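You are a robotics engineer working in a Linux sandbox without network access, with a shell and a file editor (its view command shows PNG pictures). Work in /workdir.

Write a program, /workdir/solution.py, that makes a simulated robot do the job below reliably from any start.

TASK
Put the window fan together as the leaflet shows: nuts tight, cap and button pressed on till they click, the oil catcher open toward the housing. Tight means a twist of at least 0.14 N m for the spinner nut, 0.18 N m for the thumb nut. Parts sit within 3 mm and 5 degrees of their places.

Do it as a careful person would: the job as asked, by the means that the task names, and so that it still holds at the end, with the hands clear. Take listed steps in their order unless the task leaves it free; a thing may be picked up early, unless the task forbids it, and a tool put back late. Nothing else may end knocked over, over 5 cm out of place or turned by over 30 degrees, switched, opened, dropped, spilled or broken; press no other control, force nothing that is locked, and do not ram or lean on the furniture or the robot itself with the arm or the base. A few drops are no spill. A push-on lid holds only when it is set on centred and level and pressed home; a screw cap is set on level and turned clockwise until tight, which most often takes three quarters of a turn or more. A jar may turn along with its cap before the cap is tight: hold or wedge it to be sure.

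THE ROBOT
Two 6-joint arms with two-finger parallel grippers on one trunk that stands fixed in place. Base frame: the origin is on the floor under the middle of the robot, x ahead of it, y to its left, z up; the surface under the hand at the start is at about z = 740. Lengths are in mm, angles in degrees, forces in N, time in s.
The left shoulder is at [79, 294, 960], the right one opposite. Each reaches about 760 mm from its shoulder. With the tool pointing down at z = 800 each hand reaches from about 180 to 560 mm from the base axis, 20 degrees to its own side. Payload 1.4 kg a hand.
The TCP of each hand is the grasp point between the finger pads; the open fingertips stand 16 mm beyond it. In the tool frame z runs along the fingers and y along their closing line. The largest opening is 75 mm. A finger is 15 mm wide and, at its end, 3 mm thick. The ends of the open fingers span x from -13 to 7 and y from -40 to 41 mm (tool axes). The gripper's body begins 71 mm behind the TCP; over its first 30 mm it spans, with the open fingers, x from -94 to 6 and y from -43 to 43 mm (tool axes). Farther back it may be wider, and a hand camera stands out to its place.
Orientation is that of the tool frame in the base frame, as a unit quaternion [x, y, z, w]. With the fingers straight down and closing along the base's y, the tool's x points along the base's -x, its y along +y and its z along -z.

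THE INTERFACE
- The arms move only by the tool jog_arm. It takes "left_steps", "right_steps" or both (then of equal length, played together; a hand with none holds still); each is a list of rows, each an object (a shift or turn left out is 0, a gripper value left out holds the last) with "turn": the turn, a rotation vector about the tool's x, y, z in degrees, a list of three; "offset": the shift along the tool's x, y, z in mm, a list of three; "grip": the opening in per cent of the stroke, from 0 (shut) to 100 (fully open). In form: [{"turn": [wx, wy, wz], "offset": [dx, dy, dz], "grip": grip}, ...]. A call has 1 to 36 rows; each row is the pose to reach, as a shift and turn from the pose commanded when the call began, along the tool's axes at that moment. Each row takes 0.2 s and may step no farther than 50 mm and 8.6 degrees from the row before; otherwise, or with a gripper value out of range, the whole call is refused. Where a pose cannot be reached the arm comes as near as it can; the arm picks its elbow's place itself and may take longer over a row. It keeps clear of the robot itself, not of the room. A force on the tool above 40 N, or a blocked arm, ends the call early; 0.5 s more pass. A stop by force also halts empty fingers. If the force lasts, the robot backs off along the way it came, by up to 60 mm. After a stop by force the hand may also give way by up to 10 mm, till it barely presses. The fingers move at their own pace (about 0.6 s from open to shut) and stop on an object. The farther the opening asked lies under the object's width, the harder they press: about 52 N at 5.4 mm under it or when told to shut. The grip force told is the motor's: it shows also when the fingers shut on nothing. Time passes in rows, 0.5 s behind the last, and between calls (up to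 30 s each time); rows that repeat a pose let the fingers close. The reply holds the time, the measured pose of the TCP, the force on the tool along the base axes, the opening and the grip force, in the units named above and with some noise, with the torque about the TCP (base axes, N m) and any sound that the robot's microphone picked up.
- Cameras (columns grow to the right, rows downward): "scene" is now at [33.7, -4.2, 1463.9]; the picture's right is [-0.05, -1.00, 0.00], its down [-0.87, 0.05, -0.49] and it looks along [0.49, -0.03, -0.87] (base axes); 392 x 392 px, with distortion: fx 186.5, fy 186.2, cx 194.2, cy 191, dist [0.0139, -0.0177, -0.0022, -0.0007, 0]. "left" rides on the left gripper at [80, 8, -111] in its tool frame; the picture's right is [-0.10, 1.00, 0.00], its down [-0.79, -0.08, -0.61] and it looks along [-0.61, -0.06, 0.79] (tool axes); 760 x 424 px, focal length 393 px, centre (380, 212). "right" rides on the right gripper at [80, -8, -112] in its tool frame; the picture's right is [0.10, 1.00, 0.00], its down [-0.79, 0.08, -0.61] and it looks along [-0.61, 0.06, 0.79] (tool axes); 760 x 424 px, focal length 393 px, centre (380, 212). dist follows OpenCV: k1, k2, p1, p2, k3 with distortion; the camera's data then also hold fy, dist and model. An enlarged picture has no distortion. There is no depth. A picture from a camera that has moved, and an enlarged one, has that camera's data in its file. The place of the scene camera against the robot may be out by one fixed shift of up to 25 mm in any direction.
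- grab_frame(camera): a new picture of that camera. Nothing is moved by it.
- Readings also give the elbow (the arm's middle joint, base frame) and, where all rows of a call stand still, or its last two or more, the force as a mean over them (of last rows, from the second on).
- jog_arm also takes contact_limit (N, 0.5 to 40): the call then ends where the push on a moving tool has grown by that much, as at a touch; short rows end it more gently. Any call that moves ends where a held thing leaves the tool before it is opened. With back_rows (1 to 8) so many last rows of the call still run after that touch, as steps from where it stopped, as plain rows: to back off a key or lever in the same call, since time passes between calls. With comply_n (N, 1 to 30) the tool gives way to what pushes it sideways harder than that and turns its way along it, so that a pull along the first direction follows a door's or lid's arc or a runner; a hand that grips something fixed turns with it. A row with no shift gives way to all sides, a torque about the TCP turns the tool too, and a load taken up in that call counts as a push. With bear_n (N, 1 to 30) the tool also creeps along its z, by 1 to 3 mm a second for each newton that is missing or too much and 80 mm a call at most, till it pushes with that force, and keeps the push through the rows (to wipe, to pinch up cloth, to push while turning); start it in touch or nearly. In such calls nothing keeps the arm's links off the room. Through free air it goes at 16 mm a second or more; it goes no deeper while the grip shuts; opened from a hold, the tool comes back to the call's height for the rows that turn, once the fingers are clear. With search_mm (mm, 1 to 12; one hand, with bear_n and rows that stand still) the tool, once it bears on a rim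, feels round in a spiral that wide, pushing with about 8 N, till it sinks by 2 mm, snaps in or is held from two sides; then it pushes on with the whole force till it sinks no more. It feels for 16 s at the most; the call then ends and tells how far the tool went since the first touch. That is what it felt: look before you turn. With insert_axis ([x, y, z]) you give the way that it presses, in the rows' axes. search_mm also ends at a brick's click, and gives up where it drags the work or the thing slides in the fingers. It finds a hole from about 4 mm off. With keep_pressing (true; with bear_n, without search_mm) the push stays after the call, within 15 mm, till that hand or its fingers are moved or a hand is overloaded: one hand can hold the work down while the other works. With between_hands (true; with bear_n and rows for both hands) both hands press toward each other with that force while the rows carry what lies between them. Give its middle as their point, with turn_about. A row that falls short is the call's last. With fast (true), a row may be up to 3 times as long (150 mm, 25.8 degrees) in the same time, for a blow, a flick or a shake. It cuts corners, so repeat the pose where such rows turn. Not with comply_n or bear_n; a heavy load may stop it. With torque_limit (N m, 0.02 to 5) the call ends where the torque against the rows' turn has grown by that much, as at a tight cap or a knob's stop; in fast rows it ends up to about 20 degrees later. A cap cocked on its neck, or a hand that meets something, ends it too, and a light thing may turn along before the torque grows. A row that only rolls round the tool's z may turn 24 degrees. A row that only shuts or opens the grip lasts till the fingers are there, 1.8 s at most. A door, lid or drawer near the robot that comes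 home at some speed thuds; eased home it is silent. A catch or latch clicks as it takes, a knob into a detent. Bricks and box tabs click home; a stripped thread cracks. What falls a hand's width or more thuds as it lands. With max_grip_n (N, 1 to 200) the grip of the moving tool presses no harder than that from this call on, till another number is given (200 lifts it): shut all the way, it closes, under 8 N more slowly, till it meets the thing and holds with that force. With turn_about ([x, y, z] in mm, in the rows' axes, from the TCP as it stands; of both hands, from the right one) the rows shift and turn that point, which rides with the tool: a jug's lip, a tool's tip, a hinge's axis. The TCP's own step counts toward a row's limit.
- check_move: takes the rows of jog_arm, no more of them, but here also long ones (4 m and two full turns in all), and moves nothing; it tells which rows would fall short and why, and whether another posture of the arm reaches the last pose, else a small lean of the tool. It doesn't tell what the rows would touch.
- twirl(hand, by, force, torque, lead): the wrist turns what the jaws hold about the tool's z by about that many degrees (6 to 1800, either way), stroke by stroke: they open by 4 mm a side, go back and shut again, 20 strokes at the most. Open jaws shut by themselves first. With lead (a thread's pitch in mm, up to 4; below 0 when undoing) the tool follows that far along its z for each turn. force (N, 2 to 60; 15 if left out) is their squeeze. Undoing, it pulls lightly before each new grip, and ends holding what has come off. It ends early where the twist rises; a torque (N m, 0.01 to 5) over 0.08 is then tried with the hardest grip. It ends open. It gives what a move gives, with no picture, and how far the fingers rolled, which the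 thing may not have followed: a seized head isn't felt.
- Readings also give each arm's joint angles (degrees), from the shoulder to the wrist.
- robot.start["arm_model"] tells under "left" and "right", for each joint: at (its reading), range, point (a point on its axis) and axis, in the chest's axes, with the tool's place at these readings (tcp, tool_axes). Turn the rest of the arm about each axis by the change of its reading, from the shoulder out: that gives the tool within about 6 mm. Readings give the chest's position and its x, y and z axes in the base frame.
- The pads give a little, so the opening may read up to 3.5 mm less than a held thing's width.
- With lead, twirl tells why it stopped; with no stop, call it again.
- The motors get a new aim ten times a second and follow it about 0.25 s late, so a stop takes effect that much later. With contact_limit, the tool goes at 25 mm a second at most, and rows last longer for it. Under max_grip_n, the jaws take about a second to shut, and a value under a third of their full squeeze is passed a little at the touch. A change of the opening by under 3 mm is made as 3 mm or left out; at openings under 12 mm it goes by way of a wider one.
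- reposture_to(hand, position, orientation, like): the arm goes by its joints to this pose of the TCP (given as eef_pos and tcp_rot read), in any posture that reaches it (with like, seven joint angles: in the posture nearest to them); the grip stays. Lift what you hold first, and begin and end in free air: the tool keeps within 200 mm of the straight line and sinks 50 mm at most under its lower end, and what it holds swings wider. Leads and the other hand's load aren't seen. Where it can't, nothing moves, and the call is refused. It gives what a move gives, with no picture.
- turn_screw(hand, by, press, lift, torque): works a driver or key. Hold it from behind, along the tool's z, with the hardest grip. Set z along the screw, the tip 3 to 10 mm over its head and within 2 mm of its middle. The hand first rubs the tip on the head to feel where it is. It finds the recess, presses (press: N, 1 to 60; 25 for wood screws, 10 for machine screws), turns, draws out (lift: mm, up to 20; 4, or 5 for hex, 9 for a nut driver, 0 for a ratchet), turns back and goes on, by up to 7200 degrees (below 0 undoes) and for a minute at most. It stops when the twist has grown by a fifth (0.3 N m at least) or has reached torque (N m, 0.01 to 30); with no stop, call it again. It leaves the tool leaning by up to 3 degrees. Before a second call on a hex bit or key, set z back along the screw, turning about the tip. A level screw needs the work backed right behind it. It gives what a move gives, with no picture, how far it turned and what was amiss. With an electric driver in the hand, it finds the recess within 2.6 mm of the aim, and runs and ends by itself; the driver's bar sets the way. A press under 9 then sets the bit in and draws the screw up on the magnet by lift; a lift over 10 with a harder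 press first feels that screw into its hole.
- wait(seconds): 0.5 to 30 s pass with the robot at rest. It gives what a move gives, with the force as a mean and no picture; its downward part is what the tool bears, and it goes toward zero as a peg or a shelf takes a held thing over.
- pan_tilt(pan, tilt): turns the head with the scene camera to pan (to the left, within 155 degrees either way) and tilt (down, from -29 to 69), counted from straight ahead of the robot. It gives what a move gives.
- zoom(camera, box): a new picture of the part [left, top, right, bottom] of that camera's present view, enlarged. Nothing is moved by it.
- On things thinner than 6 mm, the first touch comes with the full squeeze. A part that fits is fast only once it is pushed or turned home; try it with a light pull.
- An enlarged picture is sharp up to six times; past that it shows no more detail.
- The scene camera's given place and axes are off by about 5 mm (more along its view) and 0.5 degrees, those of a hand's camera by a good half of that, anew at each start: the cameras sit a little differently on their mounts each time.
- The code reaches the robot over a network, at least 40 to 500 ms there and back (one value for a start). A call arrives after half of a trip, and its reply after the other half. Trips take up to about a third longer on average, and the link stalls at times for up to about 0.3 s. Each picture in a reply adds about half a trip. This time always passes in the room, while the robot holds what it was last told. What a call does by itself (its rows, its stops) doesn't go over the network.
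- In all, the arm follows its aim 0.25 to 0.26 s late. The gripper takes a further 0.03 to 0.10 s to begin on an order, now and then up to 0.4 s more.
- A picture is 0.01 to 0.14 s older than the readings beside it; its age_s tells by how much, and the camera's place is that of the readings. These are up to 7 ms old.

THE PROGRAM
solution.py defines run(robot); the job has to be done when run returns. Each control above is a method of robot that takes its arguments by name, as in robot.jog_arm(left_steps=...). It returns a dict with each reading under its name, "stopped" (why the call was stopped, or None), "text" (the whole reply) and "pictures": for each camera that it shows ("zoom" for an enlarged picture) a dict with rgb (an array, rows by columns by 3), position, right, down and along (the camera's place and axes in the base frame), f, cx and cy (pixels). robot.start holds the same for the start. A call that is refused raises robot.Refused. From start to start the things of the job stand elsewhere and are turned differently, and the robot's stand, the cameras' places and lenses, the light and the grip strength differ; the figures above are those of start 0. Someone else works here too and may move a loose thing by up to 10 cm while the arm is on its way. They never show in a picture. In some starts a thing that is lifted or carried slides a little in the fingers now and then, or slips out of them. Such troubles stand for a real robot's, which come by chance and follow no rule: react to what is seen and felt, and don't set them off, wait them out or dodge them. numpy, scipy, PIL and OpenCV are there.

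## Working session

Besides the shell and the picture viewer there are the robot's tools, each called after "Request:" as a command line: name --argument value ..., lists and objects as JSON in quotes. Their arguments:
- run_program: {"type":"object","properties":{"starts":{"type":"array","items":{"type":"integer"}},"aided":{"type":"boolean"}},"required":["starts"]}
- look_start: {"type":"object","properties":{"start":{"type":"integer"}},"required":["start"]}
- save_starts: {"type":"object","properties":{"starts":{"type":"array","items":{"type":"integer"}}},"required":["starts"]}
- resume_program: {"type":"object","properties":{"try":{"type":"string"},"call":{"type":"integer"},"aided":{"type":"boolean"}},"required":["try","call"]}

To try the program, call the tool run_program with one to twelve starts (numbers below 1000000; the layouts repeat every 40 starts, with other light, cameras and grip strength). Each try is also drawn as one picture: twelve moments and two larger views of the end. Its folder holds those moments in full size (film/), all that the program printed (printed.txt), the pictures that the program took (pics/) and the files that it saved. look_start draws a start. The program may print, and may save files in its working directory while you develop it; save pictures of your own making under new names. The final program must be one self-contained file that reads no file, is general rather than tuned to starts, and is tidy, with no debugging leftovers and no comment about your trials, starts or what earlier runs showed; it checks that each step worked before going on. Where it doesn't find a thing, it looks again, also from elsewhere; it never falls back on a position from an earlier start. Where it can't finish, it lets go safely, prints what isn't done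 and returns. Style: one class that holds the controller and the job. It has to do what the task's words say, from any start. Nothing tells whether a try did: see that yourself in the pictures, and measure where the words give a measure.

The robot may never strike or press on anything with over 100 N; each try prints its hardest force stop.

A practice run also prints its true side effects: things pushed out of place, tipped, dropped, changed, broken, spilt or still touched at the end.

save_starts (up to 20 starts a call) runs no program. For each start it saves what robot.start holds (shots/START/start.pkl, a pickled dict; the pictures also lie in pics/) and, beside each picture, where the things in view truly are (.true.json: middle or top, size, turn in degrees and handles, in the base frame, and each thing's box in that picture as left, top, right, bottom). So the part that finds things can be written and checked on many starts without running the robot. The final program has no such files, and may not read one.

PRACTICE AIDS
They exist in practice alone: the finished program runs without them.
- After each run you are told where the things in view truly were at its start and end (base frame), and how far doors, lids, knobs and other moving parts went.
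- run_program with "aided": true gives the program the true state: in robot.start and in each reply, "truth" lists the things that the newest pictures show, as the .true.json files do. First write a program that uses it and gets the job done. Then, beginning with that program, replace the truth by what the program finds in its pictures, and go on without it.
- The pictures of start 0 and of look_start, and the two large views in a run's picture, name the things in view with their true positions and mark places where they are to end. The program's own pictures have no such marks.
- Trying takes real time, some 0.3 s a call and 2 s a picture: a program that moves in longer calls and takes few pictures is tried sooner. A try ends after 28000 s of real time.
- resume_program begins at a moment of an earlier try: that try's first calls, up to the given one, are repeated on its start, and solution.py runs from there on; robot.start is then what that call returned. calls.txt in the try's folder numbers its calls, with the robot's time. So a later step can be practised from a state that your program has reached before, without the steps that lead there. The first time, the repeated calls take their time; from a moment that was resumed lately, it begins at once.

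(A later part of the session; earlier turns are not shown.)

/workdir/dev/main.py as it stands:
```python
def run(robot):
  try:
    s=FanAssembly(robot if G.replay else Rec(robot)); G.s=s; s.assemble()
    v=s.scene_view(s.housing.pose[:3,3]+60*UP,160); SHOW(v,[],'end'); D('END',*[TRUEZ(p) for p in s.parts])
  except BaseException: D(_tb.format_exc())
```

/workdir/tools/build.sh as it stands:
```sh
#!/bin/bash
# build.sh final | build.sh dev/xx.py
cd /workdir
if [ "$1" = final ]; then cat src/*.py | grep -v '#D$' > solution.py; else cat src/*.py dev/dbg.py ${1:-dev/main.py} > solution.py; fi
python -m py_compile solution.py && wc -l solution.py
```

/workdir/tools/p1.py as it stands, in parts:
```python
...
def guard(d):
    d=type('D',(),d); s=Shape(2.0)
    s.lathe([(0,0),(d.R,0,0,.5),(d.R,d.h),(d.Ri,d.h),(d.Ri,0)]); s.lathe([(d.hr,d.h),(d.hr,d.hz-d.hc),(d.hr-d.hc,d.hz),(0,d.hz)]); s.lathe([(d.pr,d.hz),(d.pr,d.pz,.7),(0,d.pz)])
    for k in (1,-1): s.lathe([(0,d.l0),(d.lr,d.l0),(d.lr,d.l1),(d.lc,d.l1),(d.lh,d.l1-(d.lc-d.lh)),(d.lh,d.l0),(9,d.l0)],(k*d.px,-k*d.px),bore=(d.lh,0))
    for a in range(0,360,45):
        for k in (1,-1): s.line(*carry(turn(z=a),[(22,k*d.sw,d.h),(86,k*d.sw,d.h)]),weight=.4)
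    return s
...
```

```bash
cd /workdir && sed -n 226,295p src/f_look.py; cat src/g_plan.py
```

```text
            return None
        _, arm, tool = min(options, key=lambda option: option[0])
        D("look", arm.hand, _, self.reach(arm, tool)[0].round())  #D
        self.go_alone(arm, tool, STROKE)
        return arm

    def examine(self, part):
        """Looks at a lying part from where it shows best."""
        arm = self.look_at(part, (190, 260, 340))
        if not arm:
            self.forget(part, doubt=True)
            raise RuntimeError("no hand's camera gets a view of it")
        self.inspect(arm, part)

    def search(self, part):
        """Seeks a part anew, less sure of its colour; also from the hands, where it was and round the housing."""
        part.colour, part.lost = part.colour * [[1.0], [1.15]], True
        self.survey()
        best = part.merit, part.pose
        places = [self.housing.pose[:3, 3] + (ahead, aside, 0)
                  for ahead, aside in ((150, 90), (150, -90), (0, 150), (0, -150))]
        for place in places if part.last is None else [np.r_[part.last[:2, 3], BOARD_TOP], *places]:
            if best[0] < 0.2:
                part.pose = pose(place)
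                try:
                    arm = self.look_at(part, (300, 380))
                finally:
                    part.pose = None
                if arm:
                    self.find_from_hand(arm, part)
                    best = max(best, (part.merit, part.pose), key=lambda option: option[0])
        part.pose = best[1]
        if part.pose is None:
            part.doubts.clear()
            raise RuntimeError("it isn't to be seen")

    def find_from_hand(self, arm, part):
        view, local = self.hand_view(arm), inverse(arm.tool)
        bare = project(view, self.chart.points[likeness(self.chart.hues, TABLE_COLOUR) > 0.5][::50])
        view.table = np.median(sample(view.rgb, np.r_[bare[margin(view, bare) > 0], [view.centre]][None])[0], 0)
        chart = table_chart([view])
        behind = hidden(gripper_shape(STROKE - 3), carry(local, chart.eye), carry(local, chart.points.reshape(-1, 3)))
        chart.hues[behind.reshape(CHART_SIZE)] = UNSEEN
        self.find(part, [view], chart)

    def inspect(self, arm, part):
        """Looks closely at a lying part with a hand's camera, and a little wider if it doesn't show."""
        middle = carry(part.pose, part.middle)
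        sight = unit(middle - (arm.tool @ true_mount(arm.hand, arm.errors))[:3, 3])

        def telling(T):
            """The catcher's open side can't be told from its back at a glancing angle."""
            return part.turns != SQUARE or abs(T[:3, 2] @ sight) > 0.45

        fallen, size = part.lost and not part.sure, 37 if part.name == "fan wheel" else 1.5 * part.radius + 6
        for reach in (8, 24):
            view = self.hand_view(arm, middle, size + reach + 25 * fallen)
            if part.band:
                rests = [(move @ part.pose, 3.0) for move in flat_moves(reach, reach)]
                found = self.locate(view, part, rests, reach / 2, 9)
                found = lock_on_bars(view, found, self.screens(part))
            else:
                tipped = [(about(middle, turn(*tilt)) @ part.pose, 10.0) for tilt in circle(18, 0, 6)]
                rests = [rest for rest in (*tipped, *self.rests(part, middle, self.chart.eye)) if telling(rest[0])]
                found = self.locate(view, part, [(part.pose, 3.0 if telling(part.pose) else 0.2), *rests], reach, 60)
            if fallen:
                found = self.locate_fallen(view, part, middle, self.chart.eye, found)
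            free = guess(part.shape, found.pose, (5, 5, 5, 10, 10, 10), pose(carry(found.pose, part.middle)))
            fit([view], [free], (3, 2, 2, 1.3, 1.1 * (1.5 if part.band else 1)), self.screens(part))
            D("  free", found.support, free.support, free.step.round(1), level=2)  #D
    # ------------------------------------------------------------ choosing grasps

    def awkwardness(self, arm, tools, opening, things, rise):
        """A cost for each tool pose, reached from `rise` above: it grows with lean, near joint limits and things."""
        shape, tools = tools.shape[:-2], tools.reshape(-1, 4, 4)
        cost = np.full(len(tools), np.inf)
        keep = np.flatnonzero((tools[:, 2, 2] < -0.45) & (np.abs(tools[:, 2, 1]) < 0.55))
        low = tools[keep]
        high = shifts(rise * way_off(low)) @ low
        joints, spare = self.reach(arm, low)
        spare, across = np.minimum(spare, self.reach(arm, high)[1]), (-SIDE[arm.hand] * joints[:, 0] - 45).clip(0)
        keep, low, high, spare, across = (a[spare > 6] for a in (keep, low, high, spare, across))
        gap = clearance(low, gripper_balls(opening), things, 5.0)
        keep, low, high, spare, across, gap = (a[gap > 0.8] for a in (keep, low, high, spare, across, gap))
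        gap = np.minimum(gap, clearance(high, gripper_balls(opening), self.fixtures, 5.0)).clip(0.01)
        lean = np.degrees(np.arccos(-low[:, 2, 2].clip(-1, 1)))
        cost[keep] = (lean / 30) ** 2 + lean / 60 + 8 * np.abs(low[:, 2, 1]) + 12 / spare + 3 / gap + across / 20
        return (cost + self.wariness(arm, tools)).reshape(shape)

    @staticmethod
    def wariness(arm, tools):
        """A cost for tool poses like those in which the present step has met with trouble."""
        return sum(1.5 * np.exp(-(((tools - mishap) / (0.5, 0.5, 0.5, 80)) ** 2).sum((1, 2))) for mishap in arm.mishaps)

    def hidden_share(self, arm, part, tools):
        """How much of a lying part other things hide from a hand's camera, for some tool poses."""
        eyes = (tools @ true_mount(arm.hand, arm.errors))[:, :3, 3]
        frames = [(thing.shape, inverse(thing.pose)) for thing in self.obstacles(part, *self.boards, *self.fixtures)]
        return np.mean([np.any([hidden(shape, carry(T, point), carry(T, eyes)) for shape, T in frames], 0)
                        for point in carry(part.pose, part.middle) + circle(part.radius, 0, 6)], 0)

    def station(self, part, T, seated=False):
        """For a pose of a part: what each way of holding it costs there, by arm, and the tool pose that does so."""
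        tools, things = T @ grasps_of(part), [*self.obstacles(part), Record(shape=part.shape, pose=T)]
        opening, rise = (part.width + 8, part.engage + 22) if seated else (part.width + 12, HOVER)
        # A loose part may fall the last bit onto its seat, and beside a thin one the fingers may brush the ground.
        slack = shift(z=5 if seated and not part.fastening else 1.5 * (part.middle[2] < 3))
        cost = np.array([self.awkwardness(arm, slack @ tools, opening, things, rise) for arm in self.arms])
        over_best = part.grips[:, 2] - part.grips[0, 2]
        cost += np.maximum(0.12 * over_best, -0.5 * over_best)[:, None, None, None]
        if T is part.pose and not part.band:
            for arm, costs in zip(self.arms, cost):
                possible = np.isfinite(costs)
                costs[possible] += 8 * self.hidden_share(arm, part, shift(z=HOVER) @ tools[possible])
        if seated and isinstance(part.fastening, float):
            cost = np.mean([np.roll(cost, k, 3) for k in range(7)], 0)
        best = cost.argmin(3)[:, :, :, None]
        return Record(cost=np.take_along_axis(cost, best, 3) * (2 if seated and part.fastening else 1), seated=seated,
                      tools=np.take_along_axis(tools[None], best[..., None, None], 3))

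    def free_spots(self, part):
        """Where a part may be put down: one place near it and one that both arms reach."""
        spots, size = [], np.linalg.norm(part.body[:, :2], axis=1).max()
        bare = np.maximum(likeness(self.chart.hues, TABLE_COLOUR), likeness(self.chart.hues, BOARD_COLOUR))
        bare = cv2.blur(bare, (41, 41))
        points = grid(range(230, 520, 30), range(-480, 481, 30), (BOARD_TOP + 6,))
        rim = np.r_[circle(size, 0), circle(size / 2, 0, 12), circle(0, 0, 1)]
        raised = [Record(shape=t.shape, pose=shift(z=100) @ t.pose) for t in self.obstacles(part, *self.boards)]
        room = clearance(shifts(points + 100 * UP), np.c_[rim, np.zeros(len(rim))], raised, 70)
        for point, free in zip(points[room > 20], room[room > 20]):
            inside = max((BOARD_HALF - np.abs(carry(inverse(board.pose), point)[:2])).min() for board in self.boards)
            if inside > 45 or inside < -part.radius - 25 and bare[tuple(chart_cells(self.chart, point))] > 0.3:
                spots.append((np.r_[point[:2], BOARD_TOP if inside > 0 else TABLE], 70 - min(free, 1.5 * abs(inside))))

        def stretch(spot):
            return [max(0, abs(np.linalg.norm((spot - arm_base(hand))[:2]) - 330) - 50) for hand in SIDE]

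        for trouble in (lambda spot: min(stretch(spot)) + 0.2 * np.linalg.norm(spot - part.pose[:3, 3]),
                        lambda spot: max(stretch(spot))):
            if spots:
                yield min(spots, key=lambda s: trouble(s[0]) + 2 * s[1])[0]

    def plan(self, part):
        """The next carry of a part: to its seat or, to take it anew, to a free spot. Gives arm, grasp and end pose."""
        start, goal = self.station(part, part.pose), self.station(part, self.housing.pose @ part.seat, True)
        due = part is next(other for other in self.parts if not other.done)
        best, stations = ((start.cost + goal.cost).min() if due else np.inf, goal), []
        yaws = np.array([turn(z=a) for a in range(0, 360, 45)])
        flat, on_side = yaws[:{EARED: 4, SQUARE: 8}.get(part.turns, 1)], [] if part.band else yaws @ turn(x=-90)
        same_side_up = flat @ turn(x=180 * (part.pose[2, 2] < 0))
        first, second = (on_side, same_side_up) if part.turns == SQUARE else (flat, on_side)
        for lyings, good in ((first, 11), (second, 40)):
            if best[0] < good:
                break
            for spot, lying in itertools.product(self.free_spots(part), lyings):
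                middle = spot - UP * carry(lying, part.body - part.middle)[:, 2].min()
                stations.append(self.station(part, pose(middle) @ lying @ pose(-part.middle)))
            drops = [self.leaning(station) for station in stations] if not part.band else stations
            rest = np.array([(station.cost + goal.cost).min() for station in stations])
            rest = [min(own, *((station.cost + drop.cost).min() + other for drop, other in zip(drops, rest)))
                    for station, own in zip(stations, rest)]
            best = min([best, *(((start.cost + drop.cost).min() + own, drop) for drop, own in zip(drops, rest))],
                       key=lambda b: b[0])
        D("plan", part.name, best[0], "direct", (start.cost + goal.cost).min(), "pick", start.cost.min(), "place", goal.cost.min(), best[1].seated)  #D
        if not np.isfinite(best[0]):
            self.forget(part, doubt=True)
            raise RuntimeError("no hand can take it as it lies")
        way = np.unravel_index((start.cost + best[1].cost).argmin(), start.cost.shape)
        D("  way", self.arms[way[0]].hand, part.grips[way[1]], way[2] * 5 - 180, self.reach(self.arms[way[0]], start.tools[way])[0].round(), self.reach(self.arms[way[0]], best[1].tools[way])[0].round())  #D
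        return Record(arm=self.arms[way[0]], grasp=inverse(part.pose) @ start.tools[way], end=best[1].tools[way],
                      seated=best[1].seated)

    @staticmethod
    def leaning(station):
        """The same station for a small part that may be let go leaning a little, and settles by itself."""
        costs = np.array([np.roll(station.cost, k, 2) + abs(k) for k in range(-2, 3)])
        tools, best = np.array([np.roll(station.tools, k, 2) for k in range(-2, 3)]), costs.argmin(0)[None]
        return Record(cost=costs.min(0), tools=np.take_along_axis(tools, best[..., None, None], 0)[0], seated=False)

    def stroke_for(self, part):
        """The arm and the tool poses, 10 degrees apart, for a long clockwise stroke round a nut that is nearly home."""
        tools, best = (self.housing.pose @ part.seat @ grasps_of(part))[-1, 36:46, ::-1, 0], (-np.inf, None, None)
        for arm in self.arms:
            costs = self.awkwardness(arm, tools, part.width + 9, self.obstacles(part), 25)
            for ring, cost in zip(tools.reshape(-1, 36, 4, 4), costs.reshape(-1, 36)):
                for first, count in itertools.product(np.flatnonzero(np.isfinite(cost)), range(5, 23)):
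                    run = np.arange(first, first + count) % 36
                    merit = -40 / count - cost[run].max()
                    if merit > best[0]:
                        best = merit, arm, ring[run]
        require(best[1], "no hand can turn it")
        return best[1:]
```

```bash
cd /workdir && python3 tools/wrap.py; tools/build.sh final && grep -nE '\bD\(|SHOW|TRUEZ|WHERE|_tb|\bG\.|truth|#D' solution.py; awk 'length>120 {print FILENAME": "FNR": "$0}' solution.py; python3 -m pyflakes solution.py 2>&1 | head; ls runs | sed 's/.*start//' | sort -n | uniq | tr '\n' ' '
```

```text
2269 solution.py
python3.13: No module named pyflakes
0 1 2 3 4 5 6 7 8 9 10 11 12 13 14 15 16 17 18 19 20 21 22 23 24 25 26 27 28 29 30 31 32 33 34 35 36 37 38 39 40 41 42 43 44 45 46 47 48 49 50 51 52 53 54 55 56 57 58 59 60 61 62 63 64 65 66 67 68 69 70 71 72 73 74 75 76 77 78 79 81 82 83 84 85 86 87 88 89 90 91 92 93 94 95 97 98 99 100 101 102 103 104 105 106 107 108 109 112 120 121 122 128 139 144 152 200 201 202 203 204 205 206 207 208 209 210 211 212 213 214 215 216 217 
```

```bash
cd /workdir && cp solution.py old/final036.py && rm -rf old/src036 && cp -r src old/src036
```

```text
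(no output)
```

Request:
run_program --starts '[160,161,162,163,164,165,166,167,168,169,170,171]'

```text
start 160: the program ran to its end; ended at 1998 s after 945 calls; force stops 0; side effects: none; picture: runs/036_start160/film.png
truly, at the start (base frame, mm): window fan housing middle [567.0, -34.0, 799.0], turned -84.0 degrees; brass spacer middle [263.0, 256.0, 746.0], turned -143.0 degrees; grease ring middle [681.0, 306.0, 776.0], turned -108.0 degrees; fan wheel middle [477.0, 181.0, 765.0], turned -90.0 degrees; red washer middle [674.0, 135.0, 760.0], turned -90.0 degrees; fan guard middle [589.0, -365.0, 780.0], turned 95.0 degrees; oil catcher middle [353.0, 356.0, 753.0], turned -93.0 degrees; spinner nut middle [364.0, -190.0, 753.0], turned 23.0 degrees; thumb nut middle [390.0, -240.0, 752.0], turned -101.0 degrees; thumb nut middle [414.0, -296.0, 758.0], turned 109.0 degrees; guard cap middle [343.0, -347.0, 746.0], turned 89.0 degrees; speed button middle [493.0, -197.0, 760.0], turned 71.0 degrees; fan wheel board middle [564.0, 240.0, 751.0], turned -90.0 degrees; fan guard board middle [564.0, -330.0, 745.0], turned -90.0 degrees
truly, at the end (base frame, mm): window fan housing middle [452.0, -42.0, 799.0], turned -85.0 degrees; grease ring middle [471.0, -41.0, 796.0], turned -149.0 degrees; fan wheel middle [474.0, -41.0, 793.0], turned -94.0 degrees; fan guard middle [472.0, -40.0, 837.0], turned -85.0 degrees; oil catcher middle [350.0, -12.0, 775.0], turned -85.0 degrees; thumb nut middle [397.0, -130.0, 854.0], turned 18.0 degrees; thumb nut middle [548.0, 49.0, 854.0], turned -108.0 degrees; guard cap middle [472.0, -40.0, 867.0], turned -46.0 degrees; speed button middle [347.0, -86.0, 786.0], turned -85.0 degrees
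The fan is put together.

start 161: the program ran to its end; ended at 2091 s after 1137 calls; force stops 0; side effects: none; picture: runs/036_start161/film.png
truly, at the start (base frame, mm): window fan housing middle [544.0, -95.0, 799.0], turned -90.0 degrees; brass spacer middle [312.0, 276.0, 746.0], turned -175.0 degrees; grease ring middle [678.0, 275.0, 776.0], turned -90.0 degrees; fan wheel middle [428.0, 133.0, 765.0], turned -54.0 degrees; red washer middle [680.0, 89.0, 760.0], turned -89.0 degrees; fan guard middle [633.0, -357.0, 780.0], turned -89.0 degrees; oil catcher middle [484.0, 318.0, 775.0], turned -34.0 degrees; spinner nut middle [408.0, -236.0, 759.0], turned 111.0 degrees; thumb nut middle [482.0, -264.0, 758.0], turned -124.0 degrees; thumb nut middle [398.0, -411.0, 753.0], turned -82.0 degrees; guard cap middle [483.0, -409.0, 756.0], turned -155.0 degrees; speed button middle [374.0, -506.0, 750.0], turned 176.0 degrees; fan guard board middle [578.0, -378.0, 745.0], turned -89.0 degrees
truly, at the end (base frame, mm): window fan housing middle [478.0, -91.0, 799.0], turned -89.0 degrees; grease ring middle [498.0, -92.0, 796.0], turned -132.0 degrees; fan wheel middle [501.0, -91.0, 793.0], turned -45.0 degrees; fan guard middle [500.0, -91.0, 837.0], turned -90.0 degrees; oil catcher middle [381.0, -52.0, 775.0], turned -89.0 degrees; thumb nut middle [582.0, -7.0, 854.0], turned -157.0 degrees; thumb nut middle [417.0, -175.0, 854.0], turned -16.0 degrees; guard cap middle [500.0, -91.0, 867.0], turned 90.0 degrees; speed button middle [371.0, -127.0, 786.0], turned 57.0 degrees
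The fan is put together.

start 162: the program ran to its end; ended at 1645 s after 896 calls; force stops 0; side effects: none; picture: runs/036_start162/film.png
truly, at the start (base frame, mm): window fan housing middle [550.0, 38.0, 799.0], turned -87.0 degrees; brass spacer middle [518.0, 224.0, 756.0], turned -169.0 degrees; grease ring middle [638.0, 456.0, 776.0], turned -172.0 degrees; fan wheel middle [376.0, 306.0, 762.0], turned 110.0 degrees; red washer middle [674.0, 235.0, 760.0], turned -90.0 degrees; fan guard middle [618.0, -357.0, 780.0], turned 132.0 degrees; oil catcher middle [476.0, 481.0, 775.0], turned -20.0 degrees; spinner nut middle [493.0, -117.0, 763.0], turned -136.0 degrees; thumb nut middle [390.0, -125.0, 752.0], turned -80.0 degrees; thumb nut middle [345.0, -186.0, 748.0], turned -69.0 degrees; guard cap middle [391.0, -243.0, 754.0], turned 69.0 degrees; speed button middle [370.0, -368.0, 750.0], turned 129.0 degrees; fan wheel board middle [564.0, 340.0, 751.0], turned -90.0 degrees; red lacquer tray middle [434.0, -685.0, 749.0], turned -90.0 degrees; fan guard board middle [564.0, -230.0, 745.0], turned -90.0 degrees
truly, at the end (base frame, mm): window fan housing middle [466.0, 53.0, 799.0], turned -86.0 degrees; grease ring middle [487.0, 53.0, 796.0], turned 134.0 degrees; fan wheel middle [489.0, 56.0, 793.0], turned -19.0 degrees; fan guard middle [487.0, 55.0, 837.0], turned 94.0 degrees; oil catcher middle [366.0, 85.0, 775.0], turned -85.0 degrees; thumb nut middle [411.0, -35.0, 854.0], turned 55.0 degrees; thumb nut middle [564.0, 143.0, 854.0], turned -8.0 degrees; guard cap middle [487.0, 55.0, 867.0], turned -109.0 degrees; speed button middle [361.0, 10.0, 786.0], turned -17.0 degrees
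The fan is put together.

start 163: the program ran to its end; ended at 1534 s after 842 calls; force stops 0; side effects: none; picture: runs/036_start163/film.png
truly, at the start (base frame, mm): window fan housing middle [558.0, -53.0, 799.0], turned -88.0 degrees; brass spacer middle [312.0, 348.0, 746.0], turned 73.0 degrees; grease ring middle [674.0, 355.0, 774.0], turned -74.0 degrees; fan wheel middle [350.0, 189.0, 759.0], turned 159.0 degrees; red washer middle [674.0, 132.0, 760.0], turned -90.0 degrees; fan guard middle [621.0, -313.0, 780.0], turned -90.0 degrees; oil catcher middle [515.0, 179.0, 775.0], turned 99.0 degrees; spinner nut middle [412.0, -204.0, 763.0], turned -12.0 degrees; thumb nut middle [340.0, -243.0, 748.0], turned -2.0 degrees; thumb nut middle [467.0, -401.0, 758.0], turned 31.0 degrees; guard cap middle [356.0, -450.0, 746.0], turned -123.0 degrees; speed button middle [451.0, -279.0, 760.0], turned -70.0 degrees; fan wheel board middle [563.0, 237.0, 751.0], turned -90.0 degrees; fan guard board middle [566.0, -333.0, 745.0], turned -90.0 degrees
truly, at the end (base frame, mm): window fan housing middle [472.0, -49.0, 799.0], turned -87.0 degrees; grease ring middle [491.0, -48.0, 796.0], turned -146.0 degrees; fan wheel middle [491.0, -48.0, 793.0], turned 130.0 degrees; fan guard middle [494.0, -49.0, 837.0], turned -87.0 degrees; oil catcher middle [372.0, -13.0, 775.0], turned -87.0 degrees; thumb nut middle [572.0, 39.0, 854.0], turned 55.0 degrees; thumb nut middle [414.0, -135.0, 854.0], turned 49.0 degrees; guard cap middle [494.0, -49.0, 867.0], turned -40.0 degrees; speed button middle [366.0, -89.0, 786.0], turned 144.0 degrees
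The fan is put together.

start 164: the program ran to its end; ended at 1941 s after 1049 calls; force stops 0; side effects: none; picture: runs/036_start164/film.png
truly, at the start (base frame, mm): window fan housing middle [563.0, -4.0, 799.0], turned -86.0 degrees; brass spacer middle [422.0, 413.0, 756.0], turned -54.0 degrees; grease ring middle [630.0, 439.0, 775.0], turned 15.0 degrees; fan wheel middle [495.0, 197.0, 765.0], turned 93.0 degrees; red washer middle [674.0, 185.0, 760.0], turned -90.0 degrees; fan guard middle [608.0, -306.0, 780.0], turned 92.0 degrees; oil catcher middle [365.0, 222.0, 765.0], turned 63.0 degrees; spinner nut middle [425.0, -158.0, 763.0], turned -178.0 degrees; thumb nut middle [342.0, -303.0, 748.0], turned -79.0 degrees; thumb nut middle [468.0, -201.0, 758.0], turned -90.0 degrees; guard cap middle [422.0, -385.0, 756.0], turned -176.0 degrees; speed button middle [371.0, -182.0, 750.0], turned -1.0 degrees; fan wheel board middle [564.0, 290.0, 751.0], turned -90.0 degrees
truly, at the end (base frame, mm): window fan housing middle [472.0, 4.0, 799.0], turned -88.0 degrees; grease ring middle [492.0, 4.0, 796.0], turned -30.0 degrees; fan wheel middle [492.0, 6.0, 793.0], turned 97.0 degrees; fan guard middle [494.0, 4.0, 837.0], turned 92.0 degrees; oil catcher middle [373.0, 40.0, 775.0], turned -90.0 degrees; thumb nut middle [573.0, 90.0, 854.0], turned -86.0 degrees; thumb nut middle [413.0, -81.0, 854.0], turned -64.0 degrees; guard cap middle [494.0, 4.0, 867.0], turned -94.0 degrees; speed button middle [365.0, -34.0, 786.0], turned 159.0 degrees
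The fan is put together.

start 165: the program ran to its end; ended at 1840 s after 983 calls; force stops 0; side effects: none; picture: runs/036_start165/film.png
truly, at the start (base frame, mm): window fan housing middle [568.0, -129.0, 799.0], turned -91.0 degrees; brass spacer middle [277.0, 51.0, 746.0], turned 40.0 degrees; grease ring middle [694.0, 208.0, 776.0], turned 165.0 degrees; fan wheel middle [444.0, 89.0, 765.0], turned 0.0 degrees; fan guard middle [619.0, -410.0, 780.0], turned -90.0 degrees; oil catcher middle [414.0, 265.0, 775.0], turned 45.0 degrees; spinner nut middle [481.0, -280.0, 759.0], turned -103.0 degrees; thumb nut middle [353.0, -441.0, 748.0], turned 89.0 degrees; thumb nut middle [514.0, -554.0, 758.0], turned -75.0 degrees; guard cap middle [447.0, -393.0, 756.0], turned -60.0 degrees; speed button middle [359.0, -324.0, 750.0], turned -90.0 degrees
truly, at the end (base frame, mm): window fan housing middle [457.0, -140.0, 799.0], turned -91.0 degrees; grease ring middle [477.0, -140.0, 796.0], turned 124.0 degrees; fan wheel middle [479.0, -139.0, 793.0], turned -9.0 degrees; red washer middle [478.0, -140.0, 810.0], turned -131.0 degrees; fan guard middle [478.0, -141.0, 837.0], turned -91.0 degrees; oil catcher middle [361.0, -98.0, 775.0], turned -91.0 degrees; thumb nut middle [563.0, -59.0, 854.0], turned -146.0 degrees; thumb nut middle [394.0, -222.0, 854.0], turned 104.0 degrees; guard cap middle [478.0, -141.0, 867.0], turned -175.0 degrees; speed button middle [349.0, -173.0, 786.0], turned 82.0 degrees
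The fan is put together.

start 166: the program ran to its end; ended at 1759 s after 920 calls; force stops 0; side effects: none; picture: runs/036_start166/film.png
truly, at the start (base frame, mm): window fan housing middle [553.0, 12.0, 799.0], turned -87.0 degrees; brass spacer middle [413.0, 404.0, 756.0], turned -31.0 degrees; grease ring middle [661.0, 381.0, 776.0], turned -131.0 degrees; fan wheel middle [421.0, 233.0, 765.0], turned 160.0 degrees; red washer middle [672.0, 204.0, 760.0], turned -89.0 degrees; fan guard middle [637.0, -337.0, 780.0], turned -178.0 degrees; oil catcher middle [494.0, 391.0, 775.0], turned -89.0 degrees; spinner nut middle [405.0, -286.0, 763.0], turned 31.0 degrees; thumb nut middle [371.0, -153.0, 748.0], turned 70.0 degrees; thumb nut middle [342.0, -369.0, 748.0], turned 32.0 degrees; guard cap middle [490.0, -286.0, 756.0], turned 130.0 degrees; speed button middle [340.0, -213.0, 750.0], turned -170.0 degrees; fan wheel board middle [560.0, 307.0, 751.0], turned -89.0 degrees; fan guard board middle [568.0, -263.0, 745.0], turned -89.0 degrees
truly, at the end (base frame, mm): window fan housing middle [459.0, 20.0, 799.0], turned -88.0 degrees; grease ring middle [480.0, 22.0, 796.0], turned -166.0 degrees; fan wheel middle [478.0, 22.0, 793.0], turned 103.0 degrees; fan guard middle [480.0, 21.0, 837.0], turned -88.0 degrees; oil catcher middle [361.0, 55.0, 775.0], turned -88.0 degrees; thumb nut middle [560.0, 108.0, 854.0], turned 124.0 degrees; thumb nut middle [401.0, -65.0, 854.0], turned 104.0 degrees; guard cap middle [480.0, 21.0, 867.0], turned -167.0 degrees; speed button middle [353.0, -19.0, 786.0], turned 9.0 degrees
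The fan is put together.

start 167: the program ran to its end; ended at 1591 s after 851 calls; force stops 0; side effects: none; picture: runs/036_start167/film.png
truly, at the start (base frame, mm): window fan housing middle [550.0, -77.0, 799.0], turned 87.0 degrees; brass spacer middle [274.0, 183.0, 746.0], turned 14.0 degrees; grease ring middle [629.0, 230.0, 776.0], turned -90.0 degrees; fan wheel middle [477.0, 131.0, 765.0], turned -90.0 degrees; red washer middle [674.0, 85.0, 760.0], turned -90.0 degrees; fan guard middle [619.0, -360.0, 780.0], turned -90.0 degrees; oil catcher middle [365.0, 56.0, 765.0], turned -167.0 degrees; spinner nut middle [409.0, -230.0, 759.0], turned -11.0 degrees; thumb nut middle [493.0, -442.0, 758.0], turned 1.0 degrees; thumb nut middle [375.0, -444.0, 753.0], turned -86.0 degrees; guard cap middle [323.0, -351.0, 746.0], turned 66.0 degrees; speed button middle [493.0, -383.0, 760.0], turned 150.0 degrees; fan guard board middle [564.0, -380.0, 745.0], turned -90.0 degrees; fan wheel board middle [564.0, 190.0, 751.0], turned -90.0 degrees
truly, at the end (base frame, mm): window fan housing middle [374.0, -97.0, 799.0], turned 81.0 degrees; grease ring middle [353.0, -94.0, 796.0], turned -133.0 degrees; fan wheel middle [352.0, -93.0, 793.0], turned 72.0 degrees; red washer middle [353.0, -94.0, 810.0], turned -180.0 degrees; fan guard middle [353.0, -94.0, 837.0], turned -99.0 degrees; oil catcher middle [464.0, -152.0, 775.0], turned 81.0 degrees; spinner nut middle [353.0, -94.0, 826.0], turned 53.0 degrees; thumb nut middle [448.0, -24.0, 854.0], turned 57.0 degrees; thumb nut middle [258.0, -163.0, 854.0], turned 133.0 degrees; guard cap middle [353.0, -94.0, 867.0], turned -123.0 degrees; speed button middle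 [486.0, -79.0, 786.0], turned -168.0 degrees
The fan is put together.

start 168: the program ran to its end; ended at 1957 s after 1025 calls; force stops 0; side effects: none; picture: runs/036_start168/film.png
truly, at the start (base frame, mm): window fan housing middle [648.0, -34.0, 799.0], turned -88.0 degrees; brass spacer middle [523.0, 365.0, 756.0], turned 77.0 degrees; grease ring middle [771.0, 343.0, 776.0], turned 140.0 degrees; fan wheel middle [444.0, 207.0, 759.0], turned -141.0 degrees; red washer middle [776.0, 155.0, 760.0], turned -90.0 degrees; fan guard middle [723.0, -290.0, 780.0], turned -90.0 degrees; oil catcher middle [469.0, 358.0, 765.0], turned -129.0 degrees; spinner nut middle [482.0, -314.0, 753.0], turned -68.0 degrees; thumb nut middle [455.0, -231.0, 748.0], turned 90.0 degrees; thumb nut middle [450.0, -399.0, 748.0], turned 102.0 degrees; guard cap middle [546.0, -459.0, 753.0], turned -23.0 degrees; speed button middle [575.0, -229.0, 760.0], turned 170.0 degrees
truly, at the end (base frame, mm): window fan housing middle [454.0, -20.0, 799.0], turned -77.0 degrees; grease ring middle [475.0, -14.0, 796.0], turned 126.0 degrees; fan wheel middle [473.0, -14.0, 793.0], turned 77.0 degrees; fan guard middle [474.0, -16.0, 837.0], turned -77.0 degrees; oil catcher middle [350.0, -2.0, 775.0], turned -78.0 degrees; thumb nut middle [412.0, -115.0, 854.0], turned 178.0 degrees; thumb nut middle [536.0, 85.0, 854.0], turned 7.0 degrees; guard cap middle [474.0, -16.0, 868.0], turned 72.0 degrees; speed button middle [356.0, -79.0, 786.0], turned -136.0 degrees
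The fan is put together.

start 169: the program ran to its end; ended at 1507 s after 805 calls; force stops 0; side effects: none; picture: runs/036_start169/film.png
truly, at the start (base frame, mm): window fan housing middle [553.0, -158.0, 799.0], turned -95.0 degrees; brass spacer middle [511.0, 61.0, 756.0], turned -61.0 degrees; grease ring middle [669.0, 215.0, 776.0], turned 172.0 degrees; fan wheel middle [363.0, 64.0, 761.0], turned -84.0 degrees; red washer middle [674.0, 35.0, 760.0], turned -90.0 degrees; fan guard middle [619.0, -410.0, 780.0], turned -90.0 degrees; oil catcher middle [354.0, 204.0, 753.0], turned -75.0 degrees; spinner nut middle [483.0, -395.0, 763.0], turned -146.0 degrees; thumb nut middle [418.0, -580.0, 752.0], turned 35.0 degrees; thumb nut middle [381.0, -286.0, 748.0], turned 156.0 degrees; guard cap middle [324.0, -319.0, 746.0], turned 177.0 degrees; speed button middle [357.0, -454.0, 750.0], turned -11.0 degrees; fan guard board middle [564.0, -430.0, 745.0], turned -90.0 degrees
truly, at the end (base frame, mm): window fan housing middle [453.0, -144.0, 799.0], turned -94.0 degrees; grease ring middle [474.0, -146.0, 796.0], turned 123.0 degrees; fan wheel middle [475.0, -144.0, 793.0], turned 24.0 degrees; red washer middle [474.0, -145.0, 810.0], turned -134.0 degrees; fan guard middle [475.0, -145.0, 837.0], turned -94.0 degrees; oil catcher middle [358.0, -96.0, 775.0], turned -93.0 degrees; thumb nut middle [386.0, -222.0, 854.0], turned -170.0 degrees; thumb nut middle [563.0, -68.0, 854.0], turned -178.0 degrees; guard cap middle [475.0, -145.0, 867.0], turned -17.0 degrees; speed button middle [343.0, -171.0, 786.0], turned 166.0 degrees
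The fan is put together.

start 170: the program ran to its end; ended at 1966 s after 1013 calls; force stops 0; side effects: none; picture: runs/036_start170/film.png
truly, at the start (base frame, mm): window fan housing middle [541.0, -155.0, 799.0], turned 88.0 degrees; brass spacer middle [477.0, 194.0, 756.0], turned 64.0 degrees; grease ring middle [735.0, 187.0, 775.0], turned 179.0 degrees; fan wheel middle [477.0, 81.0, 765.0], turned -90.0 degrees; fan guard middle [660.0, -506.0, 780.0], turned 16.0 degrees; oil catcher middle [355.0, 54.0, 765.0], turned 34.0 degrees; spinner nut middle [454.0, -444.0, 763.0], turned -174.0 degrees; thumb nut middle [378.0, -353.0, 748.0], turned -12.0 degrees; thumb nut middle [360.0, -301.0, 748.0], turned 2.0 degrees; guard cap middle [417.0, -576.0, 754.0], turned -4.0 degrees; speed button middle [352.0, -496.0, 750.0], turned 151.0 degrees; fan guard board middle [564.0, -430.0, 745.0], turned -90.0 degrees
truly, at the end (base frame, mm): window fan housing middle [388.0, -142.0, 799.0], turned 91.0 degrees; grease ring middle [368.0, -144.0, 796.0], turned 105.0 degrees; fan wheel middle [365.0, -142.0, 793.0], turned 92.0 degrees; red washer middle [367.0, -143.0, 810.0], turned -180.0 degrees; fan guard middle [367.0, -143.0, 837.0], turned 91.0 degrees; oil catcher middle [487.0, -180.0, 775.0], turned 91.0 degrees; spinner nut middle [367.0, -143.0, 826.0], turned -74.0 degrees; thumb nut middle [448.0, -58.0, 854.0], turned -15.0 degrees; thumb nut middle [286.0, -228.0, 854.0], turned 128.0 degrees; guard cap middle [367.0, -143.0, 867.0], turned 118.0 degrees; speed button middle [495.0, -105.0, 786.0], turned 133.0 degrees
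The fan is put together.

start 171: the program ran to its end; ended at 1742 s after 903 calls; force stops 0; side effects: none; picture: runs/036_start171/film.png
truly, at the start (base frame, mm): window fan housing middle [602.0, -100.0, 799.0], turned -90.0 degrees; grease ring middle [750.0, 256.0, 776.0], turned 21.0 degrees; fan wheel middle [418.0, 197.0, 761.0], turned -30.0 degrees; red washer middle [724.0, 85.0, 760.0], turned -90.0 degrees; fan guard middle [669.0, -360.0, 780.0], turned -90.0 degrees; oil catcher middle [420.0, 336.0, 765.0], turned 72.0 degrees; spinner nut middle [390.0, -287.0, 753.0], turned 88.0 degrees; thumb nut middle [406.0, -497.0, 748.0], turned 64.0 degrees; thumb nut middle [498.0, -321.0, 758.0], turned 150.0 degrees; guard cap middle [409.0, -380.0, 746.0], turned 104.0 degrees; speed button middle [534.0, -259.0, 760.0], turned 174.0 degrees; fan wheel board middle [614.0, 190.0, 751.0], turned -90.0 degrees; fan guard board middle [614.0, -380.0, 745.0], turned -90.0 degrees
truly, at the end (base frame, mm): window fan housing middle [467.0, -96.0, 799.0], turned -89.0 degrees; grease ring middle [489.0, -96.0, 796.0], turned -18.0 degrees; fan wheel middle [489.0, -96.0, 793.0], turned -86.0 degrees; red washer middle [489.0, -95.0, 810.0], turned -130.0 degrees; fan guard middle [489.0, -96.0, 837.0], turned -89.0 degrees; oil catcher middle [369.0, -57.0, 775.0], turned -88.0 degrees; thumb nut middle [569.0, -10.0, 854.0], turned 83.0 degrees; thumb nut middle [407.0, -180.0, 854.0], turned 127.0 degrees; guard cap middle [489.0, -96.0, 867.0], turned -35.0 degrees; speed button middle [360.0, -133.0, 786.0], turned 34.0 degrees
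The fan is put together.
```

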